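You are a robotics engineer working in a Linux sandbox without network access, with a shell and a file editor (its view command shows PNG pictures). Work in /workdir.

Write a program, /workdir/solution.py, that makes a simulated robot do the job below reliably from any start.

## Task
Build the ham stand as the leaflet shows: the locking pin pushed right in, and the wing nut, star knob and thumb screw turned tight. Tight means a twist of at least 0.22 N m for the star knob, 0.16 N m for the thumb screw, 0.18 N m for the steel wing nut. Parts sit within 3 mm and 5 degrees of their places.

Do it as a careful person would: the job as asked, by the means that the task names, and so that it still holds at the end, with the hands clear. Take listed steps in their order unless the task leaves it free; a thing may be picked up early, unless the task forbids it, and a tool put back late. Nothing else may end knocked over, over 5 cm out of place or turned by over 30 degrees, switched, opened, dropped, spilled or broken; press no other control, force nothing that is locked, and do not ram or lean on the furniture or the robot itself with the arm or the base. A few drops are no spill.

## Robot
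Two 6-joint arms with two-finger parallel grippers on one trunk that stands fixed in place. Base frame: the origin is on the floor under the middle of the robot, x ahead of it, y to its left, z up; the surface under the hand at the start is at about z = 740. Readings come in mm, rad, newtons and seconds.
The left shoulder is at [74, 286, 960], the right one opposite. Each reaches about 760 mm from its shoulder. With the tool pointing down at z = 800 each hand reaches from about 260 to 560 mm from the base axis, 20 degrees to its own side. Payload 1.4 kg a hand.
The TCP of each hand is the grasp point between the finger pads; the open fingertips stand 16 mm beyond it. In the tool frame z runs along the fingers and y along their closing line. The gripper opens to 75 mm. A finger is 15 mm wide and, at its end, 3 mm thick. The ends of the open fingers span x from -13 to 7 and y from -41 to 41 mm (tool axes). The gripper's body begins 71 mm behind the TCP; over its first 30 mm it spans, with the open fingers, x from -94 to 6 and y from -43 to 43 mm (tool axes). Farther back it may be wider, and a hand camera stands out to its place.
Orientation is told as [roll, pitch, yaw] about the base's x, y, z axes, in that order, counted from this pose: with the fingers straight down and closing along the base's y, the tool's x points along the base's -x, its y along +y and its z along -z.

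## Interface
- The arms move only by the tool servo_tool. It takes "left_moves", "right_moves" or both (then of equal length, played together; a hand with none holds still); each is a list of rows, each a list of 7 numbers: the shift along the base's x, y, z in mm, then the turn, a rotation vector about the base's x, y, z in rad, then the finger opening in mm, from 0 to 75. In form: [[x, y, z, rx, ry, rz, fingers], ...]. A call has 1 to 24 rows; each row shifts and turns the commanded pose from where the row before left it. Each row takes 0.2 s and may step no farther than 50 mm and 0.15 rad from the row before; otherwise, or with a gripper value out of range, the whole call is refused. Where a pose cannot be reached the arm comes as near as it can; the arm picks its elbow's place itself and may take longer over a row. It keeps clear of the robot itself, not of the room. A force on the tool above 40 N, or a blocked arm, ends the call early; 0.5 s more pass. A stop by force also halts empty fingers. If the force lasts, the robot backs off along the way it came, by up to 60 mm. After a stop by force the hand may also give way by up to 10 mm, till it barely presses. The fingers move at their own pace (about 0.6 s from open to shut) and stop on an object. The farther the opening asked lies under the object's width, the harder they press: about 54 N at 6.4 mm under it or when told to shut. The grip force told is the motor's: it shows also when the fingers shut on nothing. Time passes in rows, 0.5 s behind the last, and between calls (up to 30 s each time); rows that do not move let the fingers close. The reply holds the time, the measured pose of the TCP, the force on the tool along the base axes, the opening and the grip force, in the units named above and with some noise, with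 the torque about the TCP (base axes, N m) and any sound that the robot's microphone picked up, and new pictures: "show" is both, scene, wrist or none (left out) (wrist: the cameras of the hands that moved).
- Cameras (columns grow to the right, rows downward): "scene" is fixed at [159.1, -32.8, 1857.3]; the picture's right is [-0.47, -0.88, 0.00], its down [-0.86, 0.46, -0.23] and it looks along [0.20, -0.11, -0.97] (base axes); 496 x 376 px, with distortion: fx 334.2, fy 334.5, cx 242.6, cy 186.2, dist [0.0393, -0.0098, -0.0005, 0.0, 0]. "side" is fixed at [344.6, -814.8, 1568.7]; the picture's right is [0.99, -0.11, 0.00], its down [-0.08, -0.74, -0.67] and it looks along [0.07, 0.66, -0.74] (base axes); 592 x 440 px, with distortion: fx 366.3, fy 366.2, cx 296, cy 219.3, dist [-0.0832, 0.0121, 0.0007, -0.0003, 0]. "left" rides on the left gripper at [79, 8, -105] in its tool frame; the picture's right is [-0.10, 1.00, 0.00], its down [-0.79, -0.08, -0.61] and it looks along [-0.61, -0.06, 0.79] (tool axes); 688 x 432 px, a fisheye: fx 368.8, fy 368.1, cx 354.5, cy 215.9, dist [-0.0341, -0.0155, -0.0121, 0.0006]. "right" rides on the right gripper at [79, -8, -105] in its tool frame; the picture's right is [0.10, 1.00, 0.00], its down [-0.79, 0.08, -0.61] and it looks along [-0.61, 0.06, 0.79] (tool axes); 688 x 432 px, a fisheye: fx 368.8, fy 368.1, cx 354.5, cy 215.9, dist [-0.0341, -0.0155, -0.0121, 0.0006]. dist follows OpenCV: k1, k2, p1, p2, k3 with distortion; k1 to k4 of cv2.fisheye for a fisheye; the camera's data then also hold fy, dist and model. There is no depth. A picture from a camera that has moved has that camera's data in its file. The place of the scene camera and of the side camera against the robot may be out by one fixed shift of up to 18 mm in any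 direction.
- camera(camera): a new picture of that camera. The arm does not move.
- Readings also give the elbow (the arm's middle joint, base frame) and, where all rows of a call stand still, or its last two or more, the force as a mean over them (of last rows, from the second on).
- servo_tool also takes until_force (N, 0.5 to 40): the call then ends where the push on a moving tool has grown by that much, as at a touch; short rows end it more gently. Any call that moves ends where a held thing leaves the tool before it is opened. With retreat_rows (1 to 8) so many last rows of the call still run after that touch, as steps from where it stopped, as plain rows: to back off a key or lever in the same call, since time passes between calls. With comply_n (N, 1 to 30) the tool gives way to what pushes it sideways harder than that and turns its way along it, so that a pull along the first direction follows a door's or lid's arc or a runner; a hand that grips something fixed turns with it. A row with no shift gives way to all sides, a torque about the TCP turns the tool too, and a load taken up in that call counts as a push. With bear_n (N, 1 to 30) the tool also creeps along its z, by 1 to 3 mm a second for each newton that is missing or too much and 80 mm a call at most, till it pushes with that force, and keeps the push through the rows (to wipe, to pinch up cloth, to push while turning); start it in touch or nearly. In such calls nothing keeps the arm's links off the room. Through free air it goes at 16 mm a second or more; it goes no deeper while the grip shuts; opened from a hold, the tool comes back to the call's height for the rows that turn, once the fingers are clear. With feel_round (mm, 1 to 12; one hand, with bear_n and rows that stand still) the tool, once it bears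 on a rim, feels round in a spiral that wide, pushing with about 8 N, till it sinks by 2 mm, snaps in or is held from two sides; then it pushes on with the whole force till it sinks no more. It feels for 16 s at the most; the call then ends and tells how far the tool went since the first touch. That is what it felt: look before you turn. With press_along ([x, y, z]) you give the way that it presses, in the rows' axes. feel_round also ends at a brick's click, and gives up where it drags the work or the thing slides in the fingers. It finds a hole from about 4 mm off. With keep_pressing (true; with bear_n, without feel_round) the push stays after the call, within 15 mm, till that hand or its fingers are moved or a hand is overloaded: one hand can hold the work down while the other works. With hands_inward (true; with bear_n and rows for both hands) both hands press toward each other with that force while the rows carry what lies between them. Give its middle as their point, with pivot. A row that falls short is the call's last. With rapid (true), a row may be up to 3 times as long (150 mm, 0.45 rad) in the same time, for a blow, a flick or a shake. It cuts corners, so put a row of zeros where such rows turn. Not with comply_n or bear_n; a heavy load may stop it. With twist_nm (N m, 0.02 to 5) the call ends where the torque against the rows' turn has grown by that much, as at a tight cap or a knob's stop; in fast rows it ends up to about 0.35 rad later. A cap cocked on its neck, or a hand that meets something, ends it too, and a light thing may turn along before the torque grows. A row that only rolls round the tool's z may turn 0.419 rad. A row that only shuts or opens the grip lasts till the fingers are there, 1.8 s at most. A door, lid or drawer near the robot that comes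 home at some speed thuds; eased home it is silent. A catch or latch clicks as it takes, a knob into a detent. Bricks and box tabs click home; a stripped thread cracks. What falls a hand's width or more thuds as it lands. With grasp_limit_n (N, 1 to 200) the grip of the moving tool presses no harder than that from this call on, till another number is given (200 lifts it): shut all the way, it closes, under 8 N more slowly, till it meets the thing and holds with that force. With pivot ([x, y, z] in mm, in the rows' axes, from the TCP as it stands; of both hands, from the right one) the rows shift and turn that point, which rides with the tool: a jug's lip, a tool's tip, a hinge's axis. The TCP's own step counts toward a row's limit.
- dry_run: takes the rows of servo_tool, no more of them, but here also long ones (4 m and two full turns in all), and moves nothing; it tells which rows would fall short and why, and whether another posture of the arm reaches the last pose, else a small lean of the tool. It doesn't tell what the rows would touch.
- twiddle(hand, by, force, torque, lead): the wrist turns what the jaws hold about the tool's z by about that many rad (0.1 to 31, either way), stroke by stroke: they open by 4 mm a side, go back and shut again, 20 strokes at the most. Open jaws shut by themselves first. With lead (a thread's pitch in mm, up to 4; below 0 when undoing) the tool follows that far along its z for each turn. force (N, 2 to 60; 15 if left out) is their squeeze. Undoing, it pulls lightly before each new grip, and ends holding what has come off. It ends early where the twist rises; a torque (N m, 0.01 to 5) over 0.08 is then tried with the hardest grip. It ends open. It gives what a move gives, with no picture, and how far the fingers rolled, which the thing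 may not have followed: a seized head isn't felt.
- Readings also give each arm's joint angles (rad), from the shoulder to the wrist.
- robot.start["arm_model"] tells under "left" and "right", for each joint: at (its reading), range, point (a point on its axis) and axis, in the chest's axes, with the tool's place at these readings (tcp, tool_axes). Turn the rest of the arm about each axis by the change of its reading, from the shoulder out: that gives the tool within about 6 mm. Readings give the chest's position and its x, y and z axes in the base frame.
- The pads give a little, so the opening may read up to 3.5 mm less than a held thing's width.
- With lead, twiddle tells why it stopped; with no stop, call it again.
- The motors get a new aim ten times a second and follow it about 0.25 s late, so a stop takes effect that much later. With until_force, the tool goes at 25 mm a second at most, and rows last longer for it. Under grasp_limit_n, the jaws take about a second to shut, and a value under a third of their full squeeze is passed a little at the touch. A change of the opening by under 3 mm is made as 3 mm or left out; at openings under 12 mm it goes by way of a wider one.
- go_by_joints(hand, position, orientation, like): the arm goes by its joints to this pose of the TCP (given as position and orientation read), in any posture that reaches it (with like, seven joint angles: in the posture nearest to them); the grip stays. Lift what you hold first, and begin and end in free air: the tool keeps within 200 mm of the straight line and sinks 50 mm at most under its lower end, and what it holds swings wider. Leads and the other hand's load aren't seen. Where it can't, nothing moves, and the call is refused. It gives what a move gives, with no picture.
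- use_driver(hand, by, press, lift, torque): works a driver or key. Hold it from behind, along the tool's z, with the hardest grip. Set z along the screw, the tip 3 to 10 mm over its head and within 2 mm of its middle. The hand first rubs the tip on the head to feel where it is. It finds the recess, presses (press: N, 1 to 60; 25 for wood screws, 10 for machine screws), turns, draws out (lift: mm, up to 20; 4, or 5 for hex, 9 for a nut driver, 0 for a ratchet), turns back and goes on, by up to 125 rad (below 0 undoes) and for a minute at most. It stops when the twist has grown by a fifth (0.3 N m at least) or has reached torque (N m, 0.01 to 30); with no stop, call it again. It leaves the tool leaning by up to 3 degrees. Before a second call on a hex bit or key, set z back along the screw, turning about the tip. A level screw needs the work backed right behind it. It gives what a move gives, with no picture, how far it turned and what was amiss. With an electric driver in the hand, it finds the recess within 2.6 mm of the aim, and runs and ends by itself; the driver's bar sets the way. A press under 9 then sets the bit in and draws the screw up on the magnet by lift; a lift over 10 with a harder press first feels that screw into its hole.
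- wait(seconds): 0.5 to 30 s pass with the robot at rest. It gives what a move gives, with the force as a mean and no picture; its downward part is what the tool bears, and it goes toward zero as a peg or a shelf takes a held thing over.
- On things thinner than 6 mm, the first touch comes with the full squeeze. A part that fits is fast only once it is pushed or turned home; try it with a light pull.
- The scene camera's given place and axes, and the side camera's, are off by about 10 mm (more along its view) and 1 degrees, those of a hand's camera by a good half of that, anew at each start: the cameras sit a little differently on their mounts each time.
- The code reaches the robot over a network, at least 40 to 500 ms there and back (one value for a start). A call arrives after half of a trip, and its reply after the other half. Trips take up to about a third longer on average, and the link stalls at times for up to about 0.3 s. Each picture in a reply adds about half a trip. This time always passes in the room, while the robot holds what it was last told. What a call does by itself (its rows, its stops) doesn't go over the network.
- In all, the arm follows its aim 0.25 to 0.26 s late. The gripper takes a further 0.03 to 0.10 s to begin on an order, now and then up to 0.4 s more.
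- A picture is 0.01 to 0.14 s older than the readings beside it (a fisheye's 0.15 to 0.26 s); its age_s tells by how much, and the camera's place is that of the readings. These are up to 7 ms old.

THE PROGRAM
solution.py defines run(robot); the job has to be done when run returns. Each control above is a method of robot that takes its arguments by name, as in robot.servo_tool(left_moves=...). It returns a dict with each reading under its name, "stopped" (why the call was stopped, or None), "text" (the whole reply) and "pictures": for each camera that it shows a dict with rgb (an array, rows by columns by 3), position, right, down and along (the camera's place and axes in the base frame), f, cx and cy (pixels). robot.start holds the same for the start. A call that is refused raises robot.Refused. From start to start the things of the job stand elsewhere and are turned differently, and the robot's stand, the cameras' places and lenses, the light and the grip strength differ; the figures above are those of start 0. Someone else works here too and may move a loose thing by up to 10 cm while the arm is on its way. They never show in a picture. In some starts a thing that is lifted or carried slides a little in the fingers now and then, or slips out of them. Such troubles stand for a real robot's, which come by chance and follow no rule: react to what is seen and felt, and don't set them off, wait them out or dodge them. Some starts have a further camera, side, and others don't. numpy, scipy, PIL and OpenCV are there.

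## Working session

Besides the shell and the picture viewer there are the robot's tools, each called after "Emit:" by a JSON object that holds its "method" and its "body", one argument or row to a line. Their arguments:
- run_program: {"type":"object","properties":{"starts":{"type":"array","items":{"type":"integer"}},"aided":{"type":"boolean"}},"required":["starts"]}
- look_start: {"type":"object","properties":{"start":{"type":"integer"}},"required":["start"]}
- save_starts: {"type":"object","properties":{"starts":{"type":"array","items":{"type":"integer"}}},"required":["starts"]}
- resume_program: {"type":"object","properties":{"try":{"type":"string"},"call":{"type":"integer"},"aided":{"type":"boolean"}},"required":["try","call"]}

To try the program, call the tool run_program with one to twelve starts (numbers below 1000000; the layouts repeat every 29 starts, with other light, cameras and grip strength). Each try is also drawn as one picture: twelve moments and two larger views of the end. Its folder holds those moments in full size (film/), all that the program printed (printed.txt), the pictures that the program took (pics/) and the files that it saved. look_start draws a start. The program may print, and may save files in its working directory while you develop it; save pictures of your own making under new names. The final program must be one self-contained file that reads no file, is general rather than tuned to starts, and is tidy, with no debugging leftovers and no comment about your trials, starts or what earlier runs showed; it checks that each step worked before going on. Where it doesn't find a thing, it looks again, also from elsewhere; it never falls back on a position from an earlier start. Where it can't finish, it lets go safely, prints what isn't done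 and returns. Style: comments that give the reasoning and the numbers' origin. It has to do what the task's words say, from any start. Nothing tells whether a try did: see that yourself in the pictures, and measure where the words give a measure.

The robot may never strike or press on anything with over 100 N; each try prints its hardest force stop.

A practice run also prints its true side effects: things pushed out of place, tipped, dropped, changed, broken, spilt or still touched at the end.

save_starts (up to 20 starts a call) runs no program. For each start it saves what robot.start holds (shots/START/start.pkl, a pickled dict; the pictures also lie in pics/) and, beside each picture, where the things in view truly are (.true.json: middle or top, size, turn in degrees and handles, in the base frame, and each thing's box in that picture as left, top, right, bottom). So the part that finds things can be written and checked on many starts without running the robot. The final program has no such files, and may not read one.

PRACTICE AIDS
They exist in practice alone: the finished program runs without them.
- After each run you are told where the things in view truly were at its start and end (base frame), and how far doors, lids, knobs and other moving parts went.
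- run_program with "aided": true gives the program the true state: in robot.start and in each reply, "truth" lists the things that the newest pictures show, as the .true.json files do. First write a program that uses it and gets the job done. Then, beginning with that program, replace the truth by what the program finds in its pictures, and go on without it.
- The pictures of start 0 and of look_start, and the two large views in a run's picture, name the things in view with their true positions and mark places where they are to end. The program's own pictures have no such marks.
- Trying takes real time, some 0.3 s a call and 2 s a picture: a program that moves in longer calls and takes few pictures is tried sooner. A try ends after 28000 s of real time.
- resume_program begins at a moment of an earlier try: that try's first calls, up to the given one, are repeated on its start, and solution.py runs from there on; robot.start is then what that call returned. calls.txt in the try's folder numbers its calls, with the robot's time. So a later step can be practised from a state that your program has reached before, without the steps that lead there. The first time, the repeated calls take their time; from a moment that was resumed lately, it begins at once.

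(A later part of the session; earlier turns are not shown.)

```bash
cd /workdir; wc -l src/*.py; cat src/h_plans.py
```

```text
   277 src/a_geometry.py
   251 src/b_parts.py
   155 src/c_vision.py
   127 src/d_belief.py
   396 src/e_arm.py
   269 src/f_bench.py
   479 src/g_search.py
   222 src/h_plans.py
   148 src/i_hands.py
   377 src/j_fitting.py
   122 src/k_threads.py
    97 src/l_job.py
  2920 total


# ------------------------------------------------------------------ choosing grasps

BACK = pose((0, 0, -40))  # the open hand comes and goes along its fingers, from this far
LIFT = 45 * Z             # enough to draw the ring and the screw out of the holder


class Grasp:
    """The tool's pose in a part's frame, the width that it holds and how far it opens to take it."""

    def __init__(self, tool, width, depth, play, skew=0.0, cost=0.0):
        self.tool, self.width, self.depth, self.skew, self.cost = tool, width, depth, skew, cost
        self.opening = min(round(width + play + 45 * skew), OPEN)

    def holds(self, opening):
        """Whether shut fingers stand this far apart on the part. Their pads give a little."""
        return max(self.width - 5, 0.4) < opening < self.width + 2.5 + 30 * self.skew

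    def room(self, other):
        """The gap that this hand keeps as it comes, shuts, opens and goes, while another holds the same part."""
        wide, shut = hand_balls(self.opening), hand_balls(round(self.width))
        balls = np.vstack([wide, wide + (0, 0, -8, 0), wide + (0, 0, -20, 0), shut, (wide + shut) / 2])
        return (hand_body(round(other.width)).gap(apply(inv(other.tool) @ self.tool, balls[:, :3])) - balls[:, 3]).min()


@functools.lru_cache(maxsize=None)
def grasps(kind, skew=0.0):
    """All ways to hold a part. Skewed ones only serve to fetch a part that lies badly."""
    out = []
    for middle, axis, width, *tips in kind.pinches:
        across = unit(np.cross(axis, np.cross(X if abs(axis[2]) > 0.7 else Z, axis)))
        turns = [rot(skew * rot(axis * angle * DEG) @ across) for angle in range(0, 360, 45)]
        # The pads grip near their tips: the part lies 5 to 12 mm beyond the TCP.
        depths = [(5, 16, 0), (9, 16, 0.15), (10 if tips else 12, 16 if width > 10 else 8, 0.6)]
        for turn, (depth, play, cost), sign, angle in itertools.product(
                turns if skew else turns[:1], depths, (1, -1), np.arange(0, 360, 7.5)):
            along = rot(axis * angle * DEG) @ across
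            axes = turn @ np.column_stack([np.cross(sign * axis, along), sign * axis, along])
            grasp = Grasp(pose(middle - depth * axes[:, 2], axes), width, depth, play, skew,
                          cost + norm(middle - kind.model.middle) / 50 + 4 * skew + 0.5 * len(tips) + (width > 60))
            x, _, z = apply(inv(grasp.tool), np.reshape(tips, (-1, 3))).T
            if (np.min([16 - z, 7 - x, x - np.interp(-z, -FINGER_Z, FINGER_BACK)], axis=0) < 0.7).any():
                continue
            wide = hand_balls(grasp.opening)
            balls = np.vstack([wide, wide + (0, 0, -20, 0), wide if skew else hand_balls(round(width + 4))])
            if (kind.model.gap(apply(grasp.tool, balls[:, :3])) - balls[:, 3]).min() > 0:
                out.append(grasp)
    return out


@functools.lru_cache(maxsize=None)
def pokes():
    """All ways to set the shut fingertips on the end of the pin's head. The straighter, the stiffer the arm."""
    out = []
    for axes in Rotation.random(3000, 0).as_matrix():
        tool = pose((0, -25.7, 0) - axes @ (2, 0, 16), axes)
        points = apply(tool, hand_balls(0)[:, :3])
        beyond = points[(abs(points[:, [0, 2]]) < 11).all(axis=1), 1].max() + 25.7
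        if axes[2, 2] < 0 and beyond < 6:
            out.append(Grasp(shifted(tool, -beyond * Y), 0, 16, 0, cost=2 * (1 - axes[1, 2])))
    return out


def over_table(holds, where):
    """Which of some grasps keep the open hand over the table while the part is at a pose."""
    return np.array([hand_heights(where @ grasp.tool, grasp.opening).min() > FLOOR + 0.9 for grasp in holds])


class Planner:
    """Weighs grasps by how well the arms reach them and how free the hand stays."""

    def __init__(self, bench):
        self.bench, self.rng, self.tried = bench, bench.rng, []

    def wear(self, thing, arm, holds):
        """A grasp that has been tried before, and its neighbours, cost more, so that a new attempt differs."""
        tools, costs = np.array([grasp.tool for grasp in holds]), np.zeros(len(holds))
        for old in (grasp.tool for what, hand, grasp in self.tried if (what, hand) == (thing, arm)):
            costs += np.exp(-(((tools - old)[:, :3] * (2, 2, 2, 0.07)) ** 2).sum(axis=(1, 2)))
        return costs + [grasp.cost for grasp in holds]

    def costs(self, arm, thing, tools, openings, shift, give=0):
        """The cost of holding a thing at each tool pose, of moving it by shift and of coming or leaving empty.

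        openings has two columns: the fingers open, and shut on the thing. The hand may brush other things by give mm.
        """
        joints, room = arm.solve(np.array([tools, tools @ BACK, shifted(tools, shift)]))
        room = room.min(axis=0)
        gaps, ignore = np.where(room > 0.04, np.inf, 0), (thing, self.bench.other(arm))
        for stage, share, shut in ((1, 0, 0), (1, 1, 0), (2, 1, 1), (2, 0, 1), (1, 0.3, 0), (1, 0.6, 0)):
            for opening in np.unique(openings[:, shut]):
                index = np.flatnonzero((openings[:, shut] == opening) & (gaps > 0.9))
                if len(index):
                    angles = (1 - share) * joints[0, index] + share * joints[stage, index]
                    gaps[index] = np.minimum(gaps[index], self.bench.clearance(arm, angles, opening, ignore) + give)
        return np.where(gaps > 0.9, 0.1 / room.clip(0.04) + 1.5 / gaps.clip(0.9), np.inf)

    def table(self, arm, thing, holds, poses, shift, allowed=True, give=0):
        """Costs for each pose of the thing (rows) and each of some grasps (columns)."""
        tools = np.array([grasp.tool for grasp in holds])
        openings = np.array([(grasp.opening, grasp.width) for grasp in holds])
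        out = np.full((len(poses), len(holds)), np.inf)
        rows, columns = np.nonzero(np.broadcast_to(allowed, out.shape))
        for first in range(0, len(rows), 3000):
            i, j = rows[first:first + 3000], columns[first:first + 3000]
            out[i, j] = self.costs(arm, thing, np.array(poses)[i] @ tools[j], openings[j], shift, give)
        return out

    def spots(self, thing, ways, arm, tool, count):
        """Free places on the near half of the table for some ways of lying, in random order, out of so many tried.

        They are in an arm's reach with the tool at its pose on the thing. A small
        thing needs room for the hand that comes for it.
        """
        bench, kind = self.bench, thing.kind
        ways = np.array([shifted(way, -apply(way, kind.model.middle) * (1, 1, 0)) for way in ways])
        poses = np.tile(np.eye(4), (count, 1, 1))
        poses[:, :3, :3] = about_axis(Z, self.rng.uniform(0, 2 * np.pi, count))
        poses[:, :2, 3] = self.rng.uniform((200, -480), (500, 450), (count, 2))
        poses = poses @ ways[self.rng.integers(len(ways), size=count)]
        poses = poses[arm.solve(poses @ tool)[1] > 0.04]
        others = [(other.model, inv(other.pose)) for other in bench.things.values() if other is not thing]
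        for where, room in zip(poses, np.linspace(50 if kind.small else 25, 25, len(poses))):
            skin = apply(where, kind.skin)
            if (bench.top.distance(skin).max() < -40
                    and all(model.distance(apply(back, skin)).min() > room for model, back in others)):
                yield where

    def pickings(self, thing):
        """Grasps with the least skew that gets hold of a thing where it lies, and each able arm's costs of them."""
        for give, skew in itertools.product((0, 2.5), np.array([0, 12, 24, 36]) * DEG):
            holds = grasps(thing.kind, skew) if skew else grasps(thing.kind)
            costs = {arm: self.table(arm, thing, holds, [thing.pose], LIFT, give=give)[0] + 4 * give for arm in self.bench.arms}
            costs = {arm: row + self.wear(thing, arm, holds) for arm, row in costs.items() if row.min() < np.inf}
            if costs:
                break
        return holds, costs

    def draw(self, costs, spread=0.7):
        """A random index, the likelier the cheaper."""
        return np.argmin(costs - spread * self.rng.gumbel(size=costs.shape))

    def meeting(self, thing, giver, given, taken):
        """The cost and the thing's pose of a hand-over between two grasps."""
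        bench, taker = self.bench, self.bench.other(giver)
        poses = np.tile(np.eye(4), (400, 1, 1))
        poses[:, :3, :3] = Rotation.random(400, self.rng).as_matrix()
        poses[:, :3, 3] = self.rng.uniform((300, -120, 860), (500, 120, 1050), (400, 3))
        ends = [(giver, given), (taker, taken)]
        room = np.min([arm.solve(poses @ grasp.tool @ back)[1] for arm, grasp in ends for back in (np.eye(4), BACK)], axis=0)
        for k in np.argsort(-room)[:4]:
            if room[k] > 0.15:
                joints = {arm: arm.solve(poses[k] @ grasp.tool @ np.array([np.eye(4), BACK]))[0] for arm, grasp in ends}
                others = {bench.other(arm): (joints[arm][0], grasp.width) for arm, grasp in ends}
                if all(bench.clearance(arm, joints[arm], grasp.opening, (thing, bench.other(arm)),
                                       (thing.kind, inv(grasp.tool))).min() > 25
                       and bench.clearance(arm, joints[arm], grasp.opening, (thing,), others=others[arm]).min() > 5
                       for arm, grasp in ends):
                    return 0.2 / room[k], poses[k]
        return np.inf, None

    def by_hand(self, thing, arm, starts, ends):
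        """A random leg that ends in the other hand: (cost, arm, its grasp, the thing's pose, the other hand's grasp)."""
        holds = grasps(thing.kind)
        for _ in range(30 if ends.min() < np.inf else 0):
            i, j = self.draw(starts), self.draw(ends)
            if holds[i].room(holds[j]) > 6 and holds[j].room(holds[i]) > 6:
                cost, where = self.meeting(thing, arm, holds[i], holds[j])
                return 3.5 + (starts[i] + cost + ends[j]) / 2, arm, holds[i], where, holds[j]
        return (np.inf,)

    def by_table(self, thing, arm, firsts, starts, ends, stand, tool):
        """A random leg that ends on the table, where the thing stands in a given way and a given grip of it is in reach."""
        for spot in itertools.islice(self.spots(thing, [stand], arm, tool, 2000), 1):
            total = starts + self.table(arm, thing, firsts, [spot], LIFT, starts < np.inf, 1)[0]
            if total.min() < np.inf:
                lies = thing.kind.settled(spot)
                rest = min((costs + self.table(hand, thing, grasps(thing.kind), [lies], LIFT, costs < np.inf)[0]).min()
                           for hand, costs in ends.items())
                # If no grip leads on from there, the part is at least brought within good reach.
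                rest = min(rest, 22 + norm(spot[:2, 3] - (330, 0)) / 100)
                return 3 + (total.min() + rest) / 2, arm, firsts[total.argmin()], spot, None
        return (np.inf,)

    def choose(self, thing, ends):
        """The next leg toward a goal, where ends holds each arm's cost of each grasp there.

        Gives the hand and the grasp to take the thing with, the pose to bring it to
        if that grasp does not do for the goal, and the other hand's grasp if it takes over there.
        """
        kind, holds, (firsts, starts) = thing.kind, grasps(thing.kind), self.pickings(thing)
        ends = {arm: costs + self.wear(thing, arm, holds) for arm, costs in ends.items()}
        least, legs, skew = min(costs.min() for costs in ends.values()), [(np.inf,)], firsts[0].skew
        ends = {arm: costs - least for arm, costs in ends.items()}
        for arm in () if skew else starts:
            total = starts[arm] + ends[arm] - self.wear(thing, arm, holds)
            legs.append((total.min(), arm, holds[total.argmin()], None, None))
        # The more grasps lead on from a way of lying, the likelier it is that one of them will be in reach.
        shares = np.exp(-np.minimum(*ends.values()))
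        stands, risks = kind.stands + kind.makeshifts, np.repeat((0, 5), (len(kind.stands), len(kind.makeshifts)))
        hopes = risks - np.log([np.mean(shares * over_table(holds, kind.settled(stand))) + 1e-6 for stand in stands])
        again, puts = (np.array([hope + 20 * ~over_table(some, stand) for hope, stand in zip(hopes, stands)])
                       for some in (holds, firsts))
        onward = {arm: np.minimum(costs, 3 + again.min(axis=0)) for arm, costs in ends.items()}
        if skew:  # such a grip is too loose to turn the part over
            puts += [[20 * (stand[2, :3] @ thing.pose[2, :3] < 0.9)] for stand in stands]
        for count in range(150):
            # A second grip costs 3; the longer the search, the less it asks.
            if min(leg[0] for leg in legs) < 3.5 + count / 15:
                break
            for arm, costs in starts.items():
                way, index = divmod(self.draw(costs + puts, 0.7 + count / 40), len(firsts))
                cost, *leg = self.by_table(thing, arm, firsts, costs, onward, stands[way], firsts[index].tool)
                legs.append((cost + risks[way], *leg))
                if not skew:
                    legs.append(self.by_hand(thing, arm, costs, ends[self.bench.other(arm)]))
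        best = min(legs, key=lambda leg: leg[0])
        if best[0] == np.inf:
            raise Trouble(f"no hand can take the {thing.kind.name}")
        note('leg', thing.kind.name, round(best[0], 1), best[1].name, 'w', best[2].width, 'skew', round(best[2].skew, 2), 'direct' if best[3] is None else 'handover' if best[4] else 'spot', *([] if best[3] is None or best[4] else best[3][2, :3].round(1)))
        return best[1:]
```

```bash
cd /workdir; cat src/j_fitting.py
```

```text
# ------------------------------------------------------------------ fitting

class Joint:
    """Where a part belongs on its host.

    seat is its pose there, out the way out and tip the point of it that meets
    the host first. Heights count from the seat: at hover it is clear of the host,
    at stroke it meets the hole's mouth, from leave on it stays by itself and
    at thread it slides no farther. tight is the twist that a thread needs.
    Between the two depths of taper the tip stands on its chamfer; deeper and nearer than astray,
    it is in. To get all the way down beside its host, it would have to be well over wide off its place.
    """

    def __init__(self, kind, host, seat, stroke, wide, out=Z, tip=(0, 0, 0), hover=0, leave=0, thread=0, tight=0,
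                 astray=4.5, taper=(2, 3)):
        self.kind, self.host, self.seat, self.out, self.tip = kind, host, pose(seat), out, np.array(tip)
        self.hover, self.stroke, self.leave, self.thread = max(hover, stroke + 12), stroke, max(leave, thread), thread
        self.tight, self.astray, self.wide, self.taper = tight, astray, wide, taper


class Fitting:
    """Puts one part onto its host."""

    def __init__(self, hands, joint):
        self.hands, self.finder, self.bench, self.joint = hands, hands.finder, hands.bench, joint
        self.thing, self.host = self.bench.add(joint.kind), self.bench.add(joint.host)
        self.arm, self.helper, self.turn = None, None, np.eye(4)

    @property
    def out(self):
        return self.host.pose[:3, :3] @ self.joint.out

    def place(self, height, turn=None):
        return self.host.pose @ shifted(self.joint.seat, height * self.joint.out) @ (self.turn if turn is None else turn)

    def tool(self, height):
        return self.place(height) @ inv(self.thing.local)

    def offset(self):
        """How far the part's tip is out of its seat, and how far aside."""
        miss = apply(self.thing.pose, self.joint.tip) - apply(self.place(0), self.joint.tip)
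        return miss @ self.out, norm(np.cross(miss, self.out))

    def tables(self):
        """Each arm's costs of fitting the part, for each of its like turns and each grasp."""
        joint, holds, out = self.joint, grasps(self.joint.kind), {}
        tools = np.array([[self.place(joint.stroke, turn) @ grasp.tool for grasp in holds] for turn in joint.kind.same])
        for arm in self.bench.arms:
            # A camera behind the hole's mouth is of little help, and one straight over it sees no height.
            facing = unit((tools @ arm.camera.local)[..., :3, 3] - apply(self.place(joint.stroke), joint.tip)) @ self.out
            # The part may sit some mm off in the grip. A grip that has to leave it half way costs 4 more.
            out[arm] = np.interp(facing, (0, 0.4, 0.82, 1), (5, 0, 0, 1.5)) + np.min([
                4 * (lowest > joint.thread) + self.hands.planner.table(
                    arm, self.thing, holds, [self.place(lowest, turn) for turn in joint.kind.same],
                    self.out * (joint.hover - lowest))
                for lowest in {max(height - 4, 0) for height in (joint.thread, joint.leave)}], axis=0)
        return out

    def bring(self):
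        """Fetches the part and holds it over its place."""
        try:
            if self.thing.parent is not self.host:
                self.finder.locate(self.thing)
        except Trouble:
            if self.arm:  # if it is nowhere on the table, the next attempt looks on its host again
                self.thing.put(self.host, self.place(self.joint.leave), np.ones(6) / 10)
                self.thing.lost = False
            raise
        joint, tables = self.joint, self.tables()
        if min(costs.min() for costs in tables.values()) == np.inf:
            raise Trouble(f"no hand reaches the place of the {joint.kind.name}")
        self.arm = self.hands.fetch(self.thing, {arm: costs.min(axis=0) for arm, costs in tables.items()})
        self.helper = None
        self.turn = joint.kind.same[tables[self.arm][:, grasps(joint.kind).index(self.arm.grip)].argmin()]
        self.hands.go(self.arm, self.tool(joint.hover))

    def call_helper(self):
        """The other hand's camera looks on from the side; if it did already, from a new one."""
        helper, joint, skin = self.bench.other(self.arm), self.joint, self.joint.kind.skin
        points = apply(self.place(joint.stroke + 5), skin[np.linalg.norm(skin - joint.tip, axis=1) < 30])
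        used = [arm.camera.pose[:3, 3] for arm in filter(None, (self.arm, self.helper))]
        others = None, (self.arm.solve(self.tool(joint.thread))[0], self.arm.grip.opening)
        joints = self.finder.viewpoints(helper, points, used, 30 * DEG, (self.thing,), others)[1]
        self.helper = None
        if joints is not None:
            with contextlib.suppress(Trouble):
                self.bench.travel(helper, joints, 0)
                self.helper = helper

    def watch(self):
        """Both cameras look at the part and its host."""
        for arm in filter(None, (self.arm, self.helper)):
            self.hands.watch(arm, self.host, *[self.thing] * (arm.held is None))

    @property
    def tip(self):
        return apply(self.thing.local, self.joint.tip)

    def aim(self, gap, within, aside=0):
        self.arm.settle(shifted(self.tool(self.joint.stroke + gap), aside * np.ones(3)), within, self.tip, self.out)

    def slide(self, distance):
        """Moves the part straight out by so many mm, or in."""
        self.arm.follow(self.arm.line(shifted(self.arm.pose, distance * self.out), 1.5), free=False)

    def probe(self, radius, sweep):
        """Sets the part's tip on its host and feels about in circles, going across by sweep where the wrist alone can't."""
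        arm, stroke, along = self.arm, self.joint.stroke, np.outer(self.out, self.out)
        ease = (np.eye(3) - along) @ arm.levers(self.tip) @ arm.nimble(self.tip).T @ (np.eye(3) - along)
        aside = sweep / 2 * np.linalg.eigh(ease + along)[1][:, 0]
        arm.follow(arm.line(shifted(self.tool(stroke + 4), aside), 1))  # all joints take up the way in, and show their friction
        self.aim(3, 0.8, aside)
        note('  aimed', np.round(self.offset(), 1))
        arm.follow(arm.line(shifted(self.tool(stroke - 1), aside), 1), free=False)
        note('  touch', np.round(self.offset(), 1))
        # The arm is soft: 5 mm too far press with 1 to 2 N.
        arm.wiggle(shifted(self.tool(stroke - 1), -aside), -self.out, radius, self.tip, 5)
        note('  felt', np.round(self.offset(), 1))
        self.host.jolt()

    def enter(self):
        """Gets the part's tip onto its host."""
        for attempt, sweep in enumerate((0, 5, -5, 0, 7, -7, 0, 9, -9)):
            self.aim(8, 2)
            if not sweep:
                self.call_helper()
            self.watch()
            if self.host.unseen > 3:
                raise Trouble(f"the {self.joint.host.name} is not where it was")
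            self.probe(2 + 0.2 * attempt, sweep)
            for push in range(5):
                if push > 1:  # it stands on its chamfer
                    self.arm.wiggle(self.tool(self.offset()[0] - 1), -self.out, 1.5, self.tip, 7)
                self.slide(-5)
                self.watch()
                height, aside = self.offset()
                depth = self.joint.stroke - height
                note('enter', attempt, round(depth, 1), round(aside, 1), tr_note(self))
                if depth > max(aside, self.joint.taper[1]) and aside < self.joint.astray:
                    return
                if depth < self.joint.taper[0] or aside > self.joint.astray:
                    break
            self.slide(depth + 8)
        raise Trouble(f"the {self.joint.kind.name} does not go on")

    def lowest(self):
        """How far in the hand can lead the part, the way it has come to hold it."""
        grip, heights = self.arm.grip, np.linspace(self.joint.leave, self.joint.thread, 20)
        costs = self.hands.planner.costs(self.arm, self.thing, np.array([self.tool(height) for height in heights]),
                                         np.tile((grip.opening, grip.width), (20, 1)), 0 * Z)
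        return heights[np.minimum.accumulate(costs < np.inf)].min(initial=self.joint.leave)

    def sink(self):
        """Leads the part on to its seat, backing off and lining up where it catches; tells whether it got there."""
        caught, lowest = 0, self.lowest()
        # In the grip the pictures may be some mm out, and the last quarter of the way it goes by itself.
        enough = lowest + max(3.7, (self.joint.stroke - lowest) / 4)
        while caught < (2 if self.offset()[0] < enough else 5):
            height = self.offset()[0]
            aim = max(height - 12, lowest - 4)
            if caught:
                self.arm.follow(self.arm.line(self.tool(height + 2), 1.5), free=False)
            self.arm.wiggle(self.tool(aim), -self.out, 1 + 0.5 * caught, self.tip)
            self.host.jolt()
            if aim < lowest or self.offset()[0] > aim + 4:
                self.watch()
                note('sink', caught, np.round(self.offset(), 1), 'lowest', lowest, tr_note(self))
                if self.offset()[0] < lowest + 2.2:
                    break
                caught += self.offset()[0] > height - 2
        return self.offset()[0] < enough and self.offset()[1] < self.joint.wide

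    def release(self):
        self.arm.relax()
        height = np.clip(self.offset()[0], self.joint.thread, self.joint.leave)
        self.turn = np.eye(4)  # all its like turns are the same thing, and its own riders count from this one
        self.thing.put(self.host, self.place(height), [0.4, 0.4, 0.4, 0.008, 0.008, 0.008])
        self.hands.let_go(self.arm)
        self.watch()

    def fit(self):
        self.bring()
        mark(self, 'hover')
        for _ in range(2):
            self.enter()
            if self.sink():
                self.release()
                mark(self, 'placed')
                return
            self.withdraw(self.arm)
        raise Trouble(f"the {self.joint.kind.name} does not go home")

    def finish(self):
        """A part that has caught on its way is taken off and put on anew."""
        if not self.home():
            self.fit()

    def home(self):
        return self.offset()[0] < 2.5

    def guesses(self):
        """Poses at which the part may stand on its host."""
        return [self.thing.pose] + [self.place(height) for height in np.arange(0, self.joint.stroke, 5)]

    def inspect(self):
        """Measures in close looks how the part stands on its host; tells whether two of them show it there."""
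        thing, shots, sigma = self.thing, [], [0.5, 0.5, 1.5, 0.015, 0.015, 2 / self.thing.model.radius]
        for _ in range(3):
            shots += self.finder.close_looks(apply(thing.pose, self.joint.kind.skin), 2, (thing,), 35 * DEG, shots)
            if not shots:
                continue

            def fits(where):
                thing.put(self.host, where, sigma if self.joint.out[2] else np.array(sigma)[[0, 2, 1, 3, 5, 4]])
                for shot in shots[-2:]:
                    with shot.revisit():
                        yield self.bench.fit(shot.arm, shot.view, thing).evidence
            list(fits(max(self.guesses(), key=lambda where: sum(fits(where)))))
            count = 0
            for shot in shots:
                with shot.revisit():
                    count += self.bench.observe(shot.arm, shot.view, thing, 0.2 if thing.kind is NUT else None)
            note('inspect', thing.kind.name, count, len(shots), np.round(self.offset(), 1), tr_note(self))
            if count > 1:
                return True
        if len(shots) < 2:
            raise Trouble(f"no camera gets at the {thing.kind.name}")
        return False

    def stands(self):
        """Whether the part is on its host at all."""
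        if self.thing.parent is self.host and not self.inspect():
            self.thing.lose()
        return self.thing.parent is self.host

    def check(self):
        return self.stands() and self.home()

    def attempt(self):
        """Does what is still to be done of this step."""
        if self.check():
            return
        if not self.stands():
            self.fit()
        self.finish()
        if not self.check():
            raise Trouble(f"the {self.joint.kind.name} is not home")

    def withdraw(self, arm):
        """Draws the part off its host, if it is partly on."""
        height, aside = self.offset()
        if aside < 25 and height < self.joint.hover:
            self.arm = arm
            self.slide(self.joint.hover - height)


class Pinning(Fitting):
    """The pin goes in level, beside the upright. Where no grip can follow it all the way, the fingertips push it home."""

    PIVOT = np.array([-180, 0, 0])
    angle, pushed = 0.0, False  # how far the stand has been swung, and whether the pin has had its push

    def swung(self, angle):
        """The board's pose with its socket drawn aside; it turns about its far feet."""
        return turned(self.host.pose, apply(self.host.pose, self.PIVOT), angle * Z)

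    def handle(self, angle):
        """The cost, the arm and the grasp of swinging the stand by its upright, taken low so that it does not tip."""
        post, planner = self.bench.things[POST], self.hands.planner
        holds = [grasp for grasp in grasps(POST) if grasp.depth == 5 and apply(grasp.tool, 5 * Z)[2] < 70]
        costs = {arm: planner.wear(post, arm, holds) for arm in self.bench.arms}
        loose = [other for other in self.bench.things.values() if other.parent is self.bench.table and other is not self.host]

        def gaps(where):
            skin = apply(where, BOARD.skin)
            return np.array([5 - self.bench.top.distance(skin).max()]
                            + [other.model.distance(apply(inv(other.pose), skin)).min() for other in loose])
        least = np.minimum(gaps(self.host.pose) - 2, 5)
        for where in [self.swung(share * angle) for share in np.linspace(0, 1, 4)]:
            if angle * self.angle >= 0 and (gaps(where) < least).any():  # the way back is free
                return np.inf, None, None
            with self.host.suppose(None, where):
                for arm, row in costs.items():
                    row += planner.table(arm, post, holds, [post.pose], 0 * Z, row < np.inf)[0] / 4
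        arm = min(costs, key=lambda arm: costs[arm].min())
        return costs[arm].min(), arm, holds[costs[arm].argmin()]

    def swing(self, angle):
        cost, arm, grasp = self.handle(angle)
        if cost == np.inf:
            raise Trouble("the stand can't be turned")
        self.hands.close_on(arm, self.bench.things[POST], grasp)
        pivot, start, got, force = apply(self.host.pose, self.PIVOT), arm.pose, 0.0, 2.5
        # The stand slides under 3 to 4 N; the push grows until it does.
        while (angle - got) * np.sign(angle) > 0.015 and force < 10:
            step, before = np.clip(angle - got, -0.07, 0.07), got
            way = np.sign(angle) * unit(np.cross(Z, arm.pose[:3, 3] - pivot))
            path = arm.line(turned(start, pivot, (got + step) * Z), 2.5)
            stopped = arm.follow(path, free=False, lead=arm.strain(force * way, 5 * Z))
            got = wrap(heading(arm.pose[:3, 3] - pivot) - heading(start[:3, 3] - pivot))
            force += 10 if stopped else (got - before) / step < 0.5
            note('  swing', round(got / DEG, 1), force, arm.force, tilt_err(arm.pose, turned(start, pivot, got * Z)))
        self.host.lay(self.swung(got), 4, 0.03)
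        self.angle += got
        self.hands.let_go(arm)
        self.finder.locate(self.host)

    def bring(self):
        """Where no hand gets at the cross hole well, the stand is first turned a little."""
        options = []
        for angle in np.array([0, 8, -8, 14, -14, 20, -20, 27, -27, 34, -34, 42, -42]) * DEG:
            cost = bool(angle) * 1.5 + abs(angle) * 2.5
            if cost < min(options, default=(np.inf,))[0] - 1 and (not angle or self.handle(angle)[0] < np.inf):
                with self.host.suppose(None, self.swung(angle)):
                    options.append((cost + min(costs.min() for costs in self.tables().values()), abs(angle), angle))
        note('swing options', [(round(c, 1), round(a / DEG)) for c, _, a in options])
        if min(options)[2]:
            self.swing(min(options)[2])
        super().bring()

    def attempt(self):
        super().attempt()
        while abs(self.angle) > 0.1:
            self.swing(-np.clip(self.angle, -0.4, 0.4))

    def guesses(self):
        return [self.thing.pose] + [self.place(height, lying(Y, roll))
                                    for height in np.arange(0, 45, 5) for roll in range(-45, 45, 15)]

    def release(self):
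        super().release()
        self.pushed = False

    def home(self):
        """The pictures may be 4 mm out; but a push can only catch from 10 mm on, with the tip at the socket's far wall."""
        return self.offset()[0] < (6 if self.pushed else 2.5)

    def finish(self):
        """A grip leaves it up to 2 mm out, so it is pushed in any case."""
        for _ in range(3):
            self.push()
            if self.home():
                break

    def push(self):
        height, square = self.offset()[0], np.eye(4)
        options = [(cost + poke.cost, arm, poke) for arm in self.bench.arms for poke, cost in zip(
            pokes(), self.hands.planner.table(arm, self.thing, pokes(), [self.place(0, square)], self.out * (height + 15))[0])]
        cost, arm, poke = min(options, key=lambda option: option[0])
        if cost == np.inf:
            raise Trouble("no finger reaches the locking pin")
        self.finder.park(self.bench.other(arm))
        self.arm, self.helper = arm, None

        def tool(height):
            return self.place(height, square) @ poke.tool

        def tip():
            return (apply(arm.pose, 16 * Z) - apply(tool(0), 16 * Z)) @ self.out
        self.hands.go(arm, tool(height + 15), 0)
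        self.watch()
        arm.settle(tool(self.offset()[0] + 6), 1, 16 * Z, self.out)
        for _ in range(8):
            # The pin slides under 2 N; from 6 N on the whole stand does.
            before = tip()
            arm.follow(arm.line(tool(max(before - 12, -4)), 2), free=False, lead=arm.strain(-2 * self.out))
            note('  push', round(before, 1), round(tip(), 1), arm.force)
            if tip() < -2.5 or before - tip() < 0.5:
                break
        self.pushed = True
        self.thing.local = shifted(self.thing.local, self.joint.out * (np.clip(tip(), 0, height) - self.offset()[0]))
        self.thing.blur([0.1, 2, 0.1, 0.003, 0.2, 0.003])
        self.host.blur([1, 3, 0, 0, 0, 0.015])
        arm.follow(arm.line(tool(tip() + 15), 3))
        self.watch()
```

```bash
cd /workdir; cat src/i_hands.py
```

```text
# ------------------------------------------------------------------ taking and putting

class Hands:
    """Takes, carries and sets down parts, looking before each step."""

    def __init__(self, finder):
        self.finder, self.bench = finder, finder.bench
        self.planner = Planner(self.bench)

    def go(self, arm, tool, opening=None):
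        joints, room = arm.solve(tool)
        if room < 0.01:
            raise Trouble(f"the {arm.name} arm does not reach")
        self.bench.travel(arm, joints, opening)

    def watch(self, arm, *things):
        """Looks at what the hand holds and at some more things; tells whether these were in their places."""
        view = arm.look()
        if arm.held:
            self.check_grip(arm, view)
        return self.bench.scan(arm, view, things)

    def check_grip(self, arm, view):
        """A held part may have slid or swung between the pads."""
        arm.held.nudge(0.2)
        self.bench.observe(arm, view, arm.held, wary=True)

    def raised(self, tool, opening):
        """A tool pose, raised till the hand is 5 mm over the table."""
        return shifted(tool, Z * max(TABLE + 5 - hand_heights(tool, opening).min(), 0))

    def reach_in(self, arm, goal, within, point):
        """Brings the open hand to a pose. If a finger lands on something, it lifts off, lines up and comes again."""
        # A fingertip that drags on the table sticks, so the last few mm lead straight down.
        # Where a part lies so low that they are to be near the table, they feel for it.
        gap = hand_heights(goal, round(arm.opening))[:32].min() - TABLE
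        high = self.raised(goal, round(arm.opening))
        low = shifted(goal, -Z * (gap + 2.5) * (gap < 1.5))
        for _ in range(3):
            arm.settle(high, within, point)
            short = apart(arm.pose, high)[0]
            if short < 4.5:
                return arm.follow(arm.line(low, 1.5), free=False) if apart(high, low)[0] > 1 else None
            arm.follow(arm.line(arm.pose @ pose(-8 * Z), 2), free=False)
            arm.settle(high @ pose(-(short + 6) * Z), 1.5, point)
        raise Trouble(f"something is in the way of the {arm.name} hand")

    def close_on(self, arm, thing, grasp, looks=2):
        """Comes in by two stages, with a look before so many of them. The first also shows the joints' friction on this way."""
        other = self.bench.other(arm)
        if not other.held:
            self.finder.park(other)
        self.planner.tried.append((thing, arm, grasp))
        thing.touched = True
        self.go(arm, thing.pose @ grasp.tool @ BACK, grasp.opening)
        for stage in range(2):
            seen = stage >= looks or self.watch(arm, thing)
            if other.held is thing:
                self.watch(other)
            # A small part may show badly, but on its host or in the other hand it is where they are.
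            if not seen and (thing.parent is self.bench.table or (thing.parent.unseen and (arm.unseen or not other.held))):
                raise Trouble(f"the {thing.kind.name} is not where it was")
            goal = thing.pose @ grasp.tool
            if stage:
                self.reach_in(arm, goal, 1 if looks > 1 else 1.3, grasp.depth * Z)
            else:
                arm.settle(self.raised(goal @ pose(-16 * Z), grasp.opening), 2 if looks > 1 else 4)
        arm.clasp(0)
        arm.grip = grasp
        if not grasp.holds(arm.opening):
            raise Trouble(f"the grip on the {thing.kind.name} is {arm.opening} mm wide")

    def take(self, arm, thing, grasp):
        self.close_on(arm, thing, grasp)
        # The pads centre the part and square it to themselves.
        sigma = np.array([1, 0.3, 1, 0.02, 0.04, 0.02]) + grasp.skew * np.array([3, 3, 3, 0.5, 0.5, 0.5])
        thing.put(arm, arm.pose @ inv(grasp.tool), sigma, arm.pose @ pose(grasp.depth * Z))
        arm.held = thing
        arm.friction.blur(8)
        giver = self.bench.other(arm)
        if giver.held is thing:
            arm.relax()
            self.let_go(giver)
            self.finder.park(giver)
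        else:
            arm.follow(arm.line(shifted(arm.pose, LIFT), 6))
        self.watch(arm)

    def let_go(self, arm):
        """Opens the hand at ease and draws it back."""
        arm.held = None
        arm.relax()
        arm.clasp(arm.grip.opening)
        self.bench.back_off(arm)

    def set_down(self, arm, spot):
        thing, table = arm.held, self.bench.table
        local = inv(table.pose) @ spot

        def tool(height):
            return shifted(table.pose @ local, height * Z) @ inv(thing.local)
        self.go(arm, tool(LIFT[2]))
        self.watch(arm)
        arm.settle(tool(8), 1.5)
        arm.follow(arm.line(tool(-3), 2), free=False)
        thing.lay(thing.kind.settled(table.pose @ local), 3, 4 / thing.model.radius)
        self.let_go(arm)

    def put_away(self, arm):
        """Lays what a hand holds on any free spot: as it lies safely, or else as the grip allows."""
        thing = arm.held
        anyhow = [on_table(thing.model, pose(turn=turn)) for turn in Rotation.random(200, self.bench.rng).as_matrix()]
        for ways in filter(None, (thing.kind.stands, thing.kind.makeshifts, anyhow)):
            spots = self.planner.spots(thing, ways, arm, inv(thing.local), 40000)
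            spots = np.array(list(itertools.islice(spots, 500))).reshape(-1, 4, 4)
            openings = np.tile((arm.grip.opening, arm.opening), (len(spots), 1))
            costs = self.planner.costs(arm, thing, spots @ inv(thing.local), openings, LIFT, 3)
            if (costs < np.inf).any():
                self.set_down(arm, spots[costs.argmin()])
                return thing.lose() if ways is anyhow else None
        raise Trouble(f"there is no place to put down the {thing.kind.name}")

    def bring_near(self, thing):
        """Lays a thing where it is easy to take."""
        self.finder.locate(thing)
        holds, costs = self.planner.pickings(thing)
        if costs:
            arm = min(costs, key=lambda arm: costs[arm].min())
            self.take(arm, thing, holds[costs[arm].argmin()])
            self.put_away(arm)

    def fetch(self, thing, ends):
        """Gets a thing into a hand with a grasp that does for its goal; gives that hand."""
        for _ in range(5):
            arm, grasp, where, taken = self.planner.choose(thing, ends)
            self.take(arm, thing, grasp)
            if where is None:
                return arm
            if taken:
                self.go(arm, where @ inv(thing.local))
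                self.watch(arm)
                self.take(self.bench.other(arm), thing, taken)
                return self.bench.other(arm)
            self.set_down(arm, where)
            self.finder.locate(thing)
        raise Trouble(f"the {thing.kind.name} does not get into a good grip")
```

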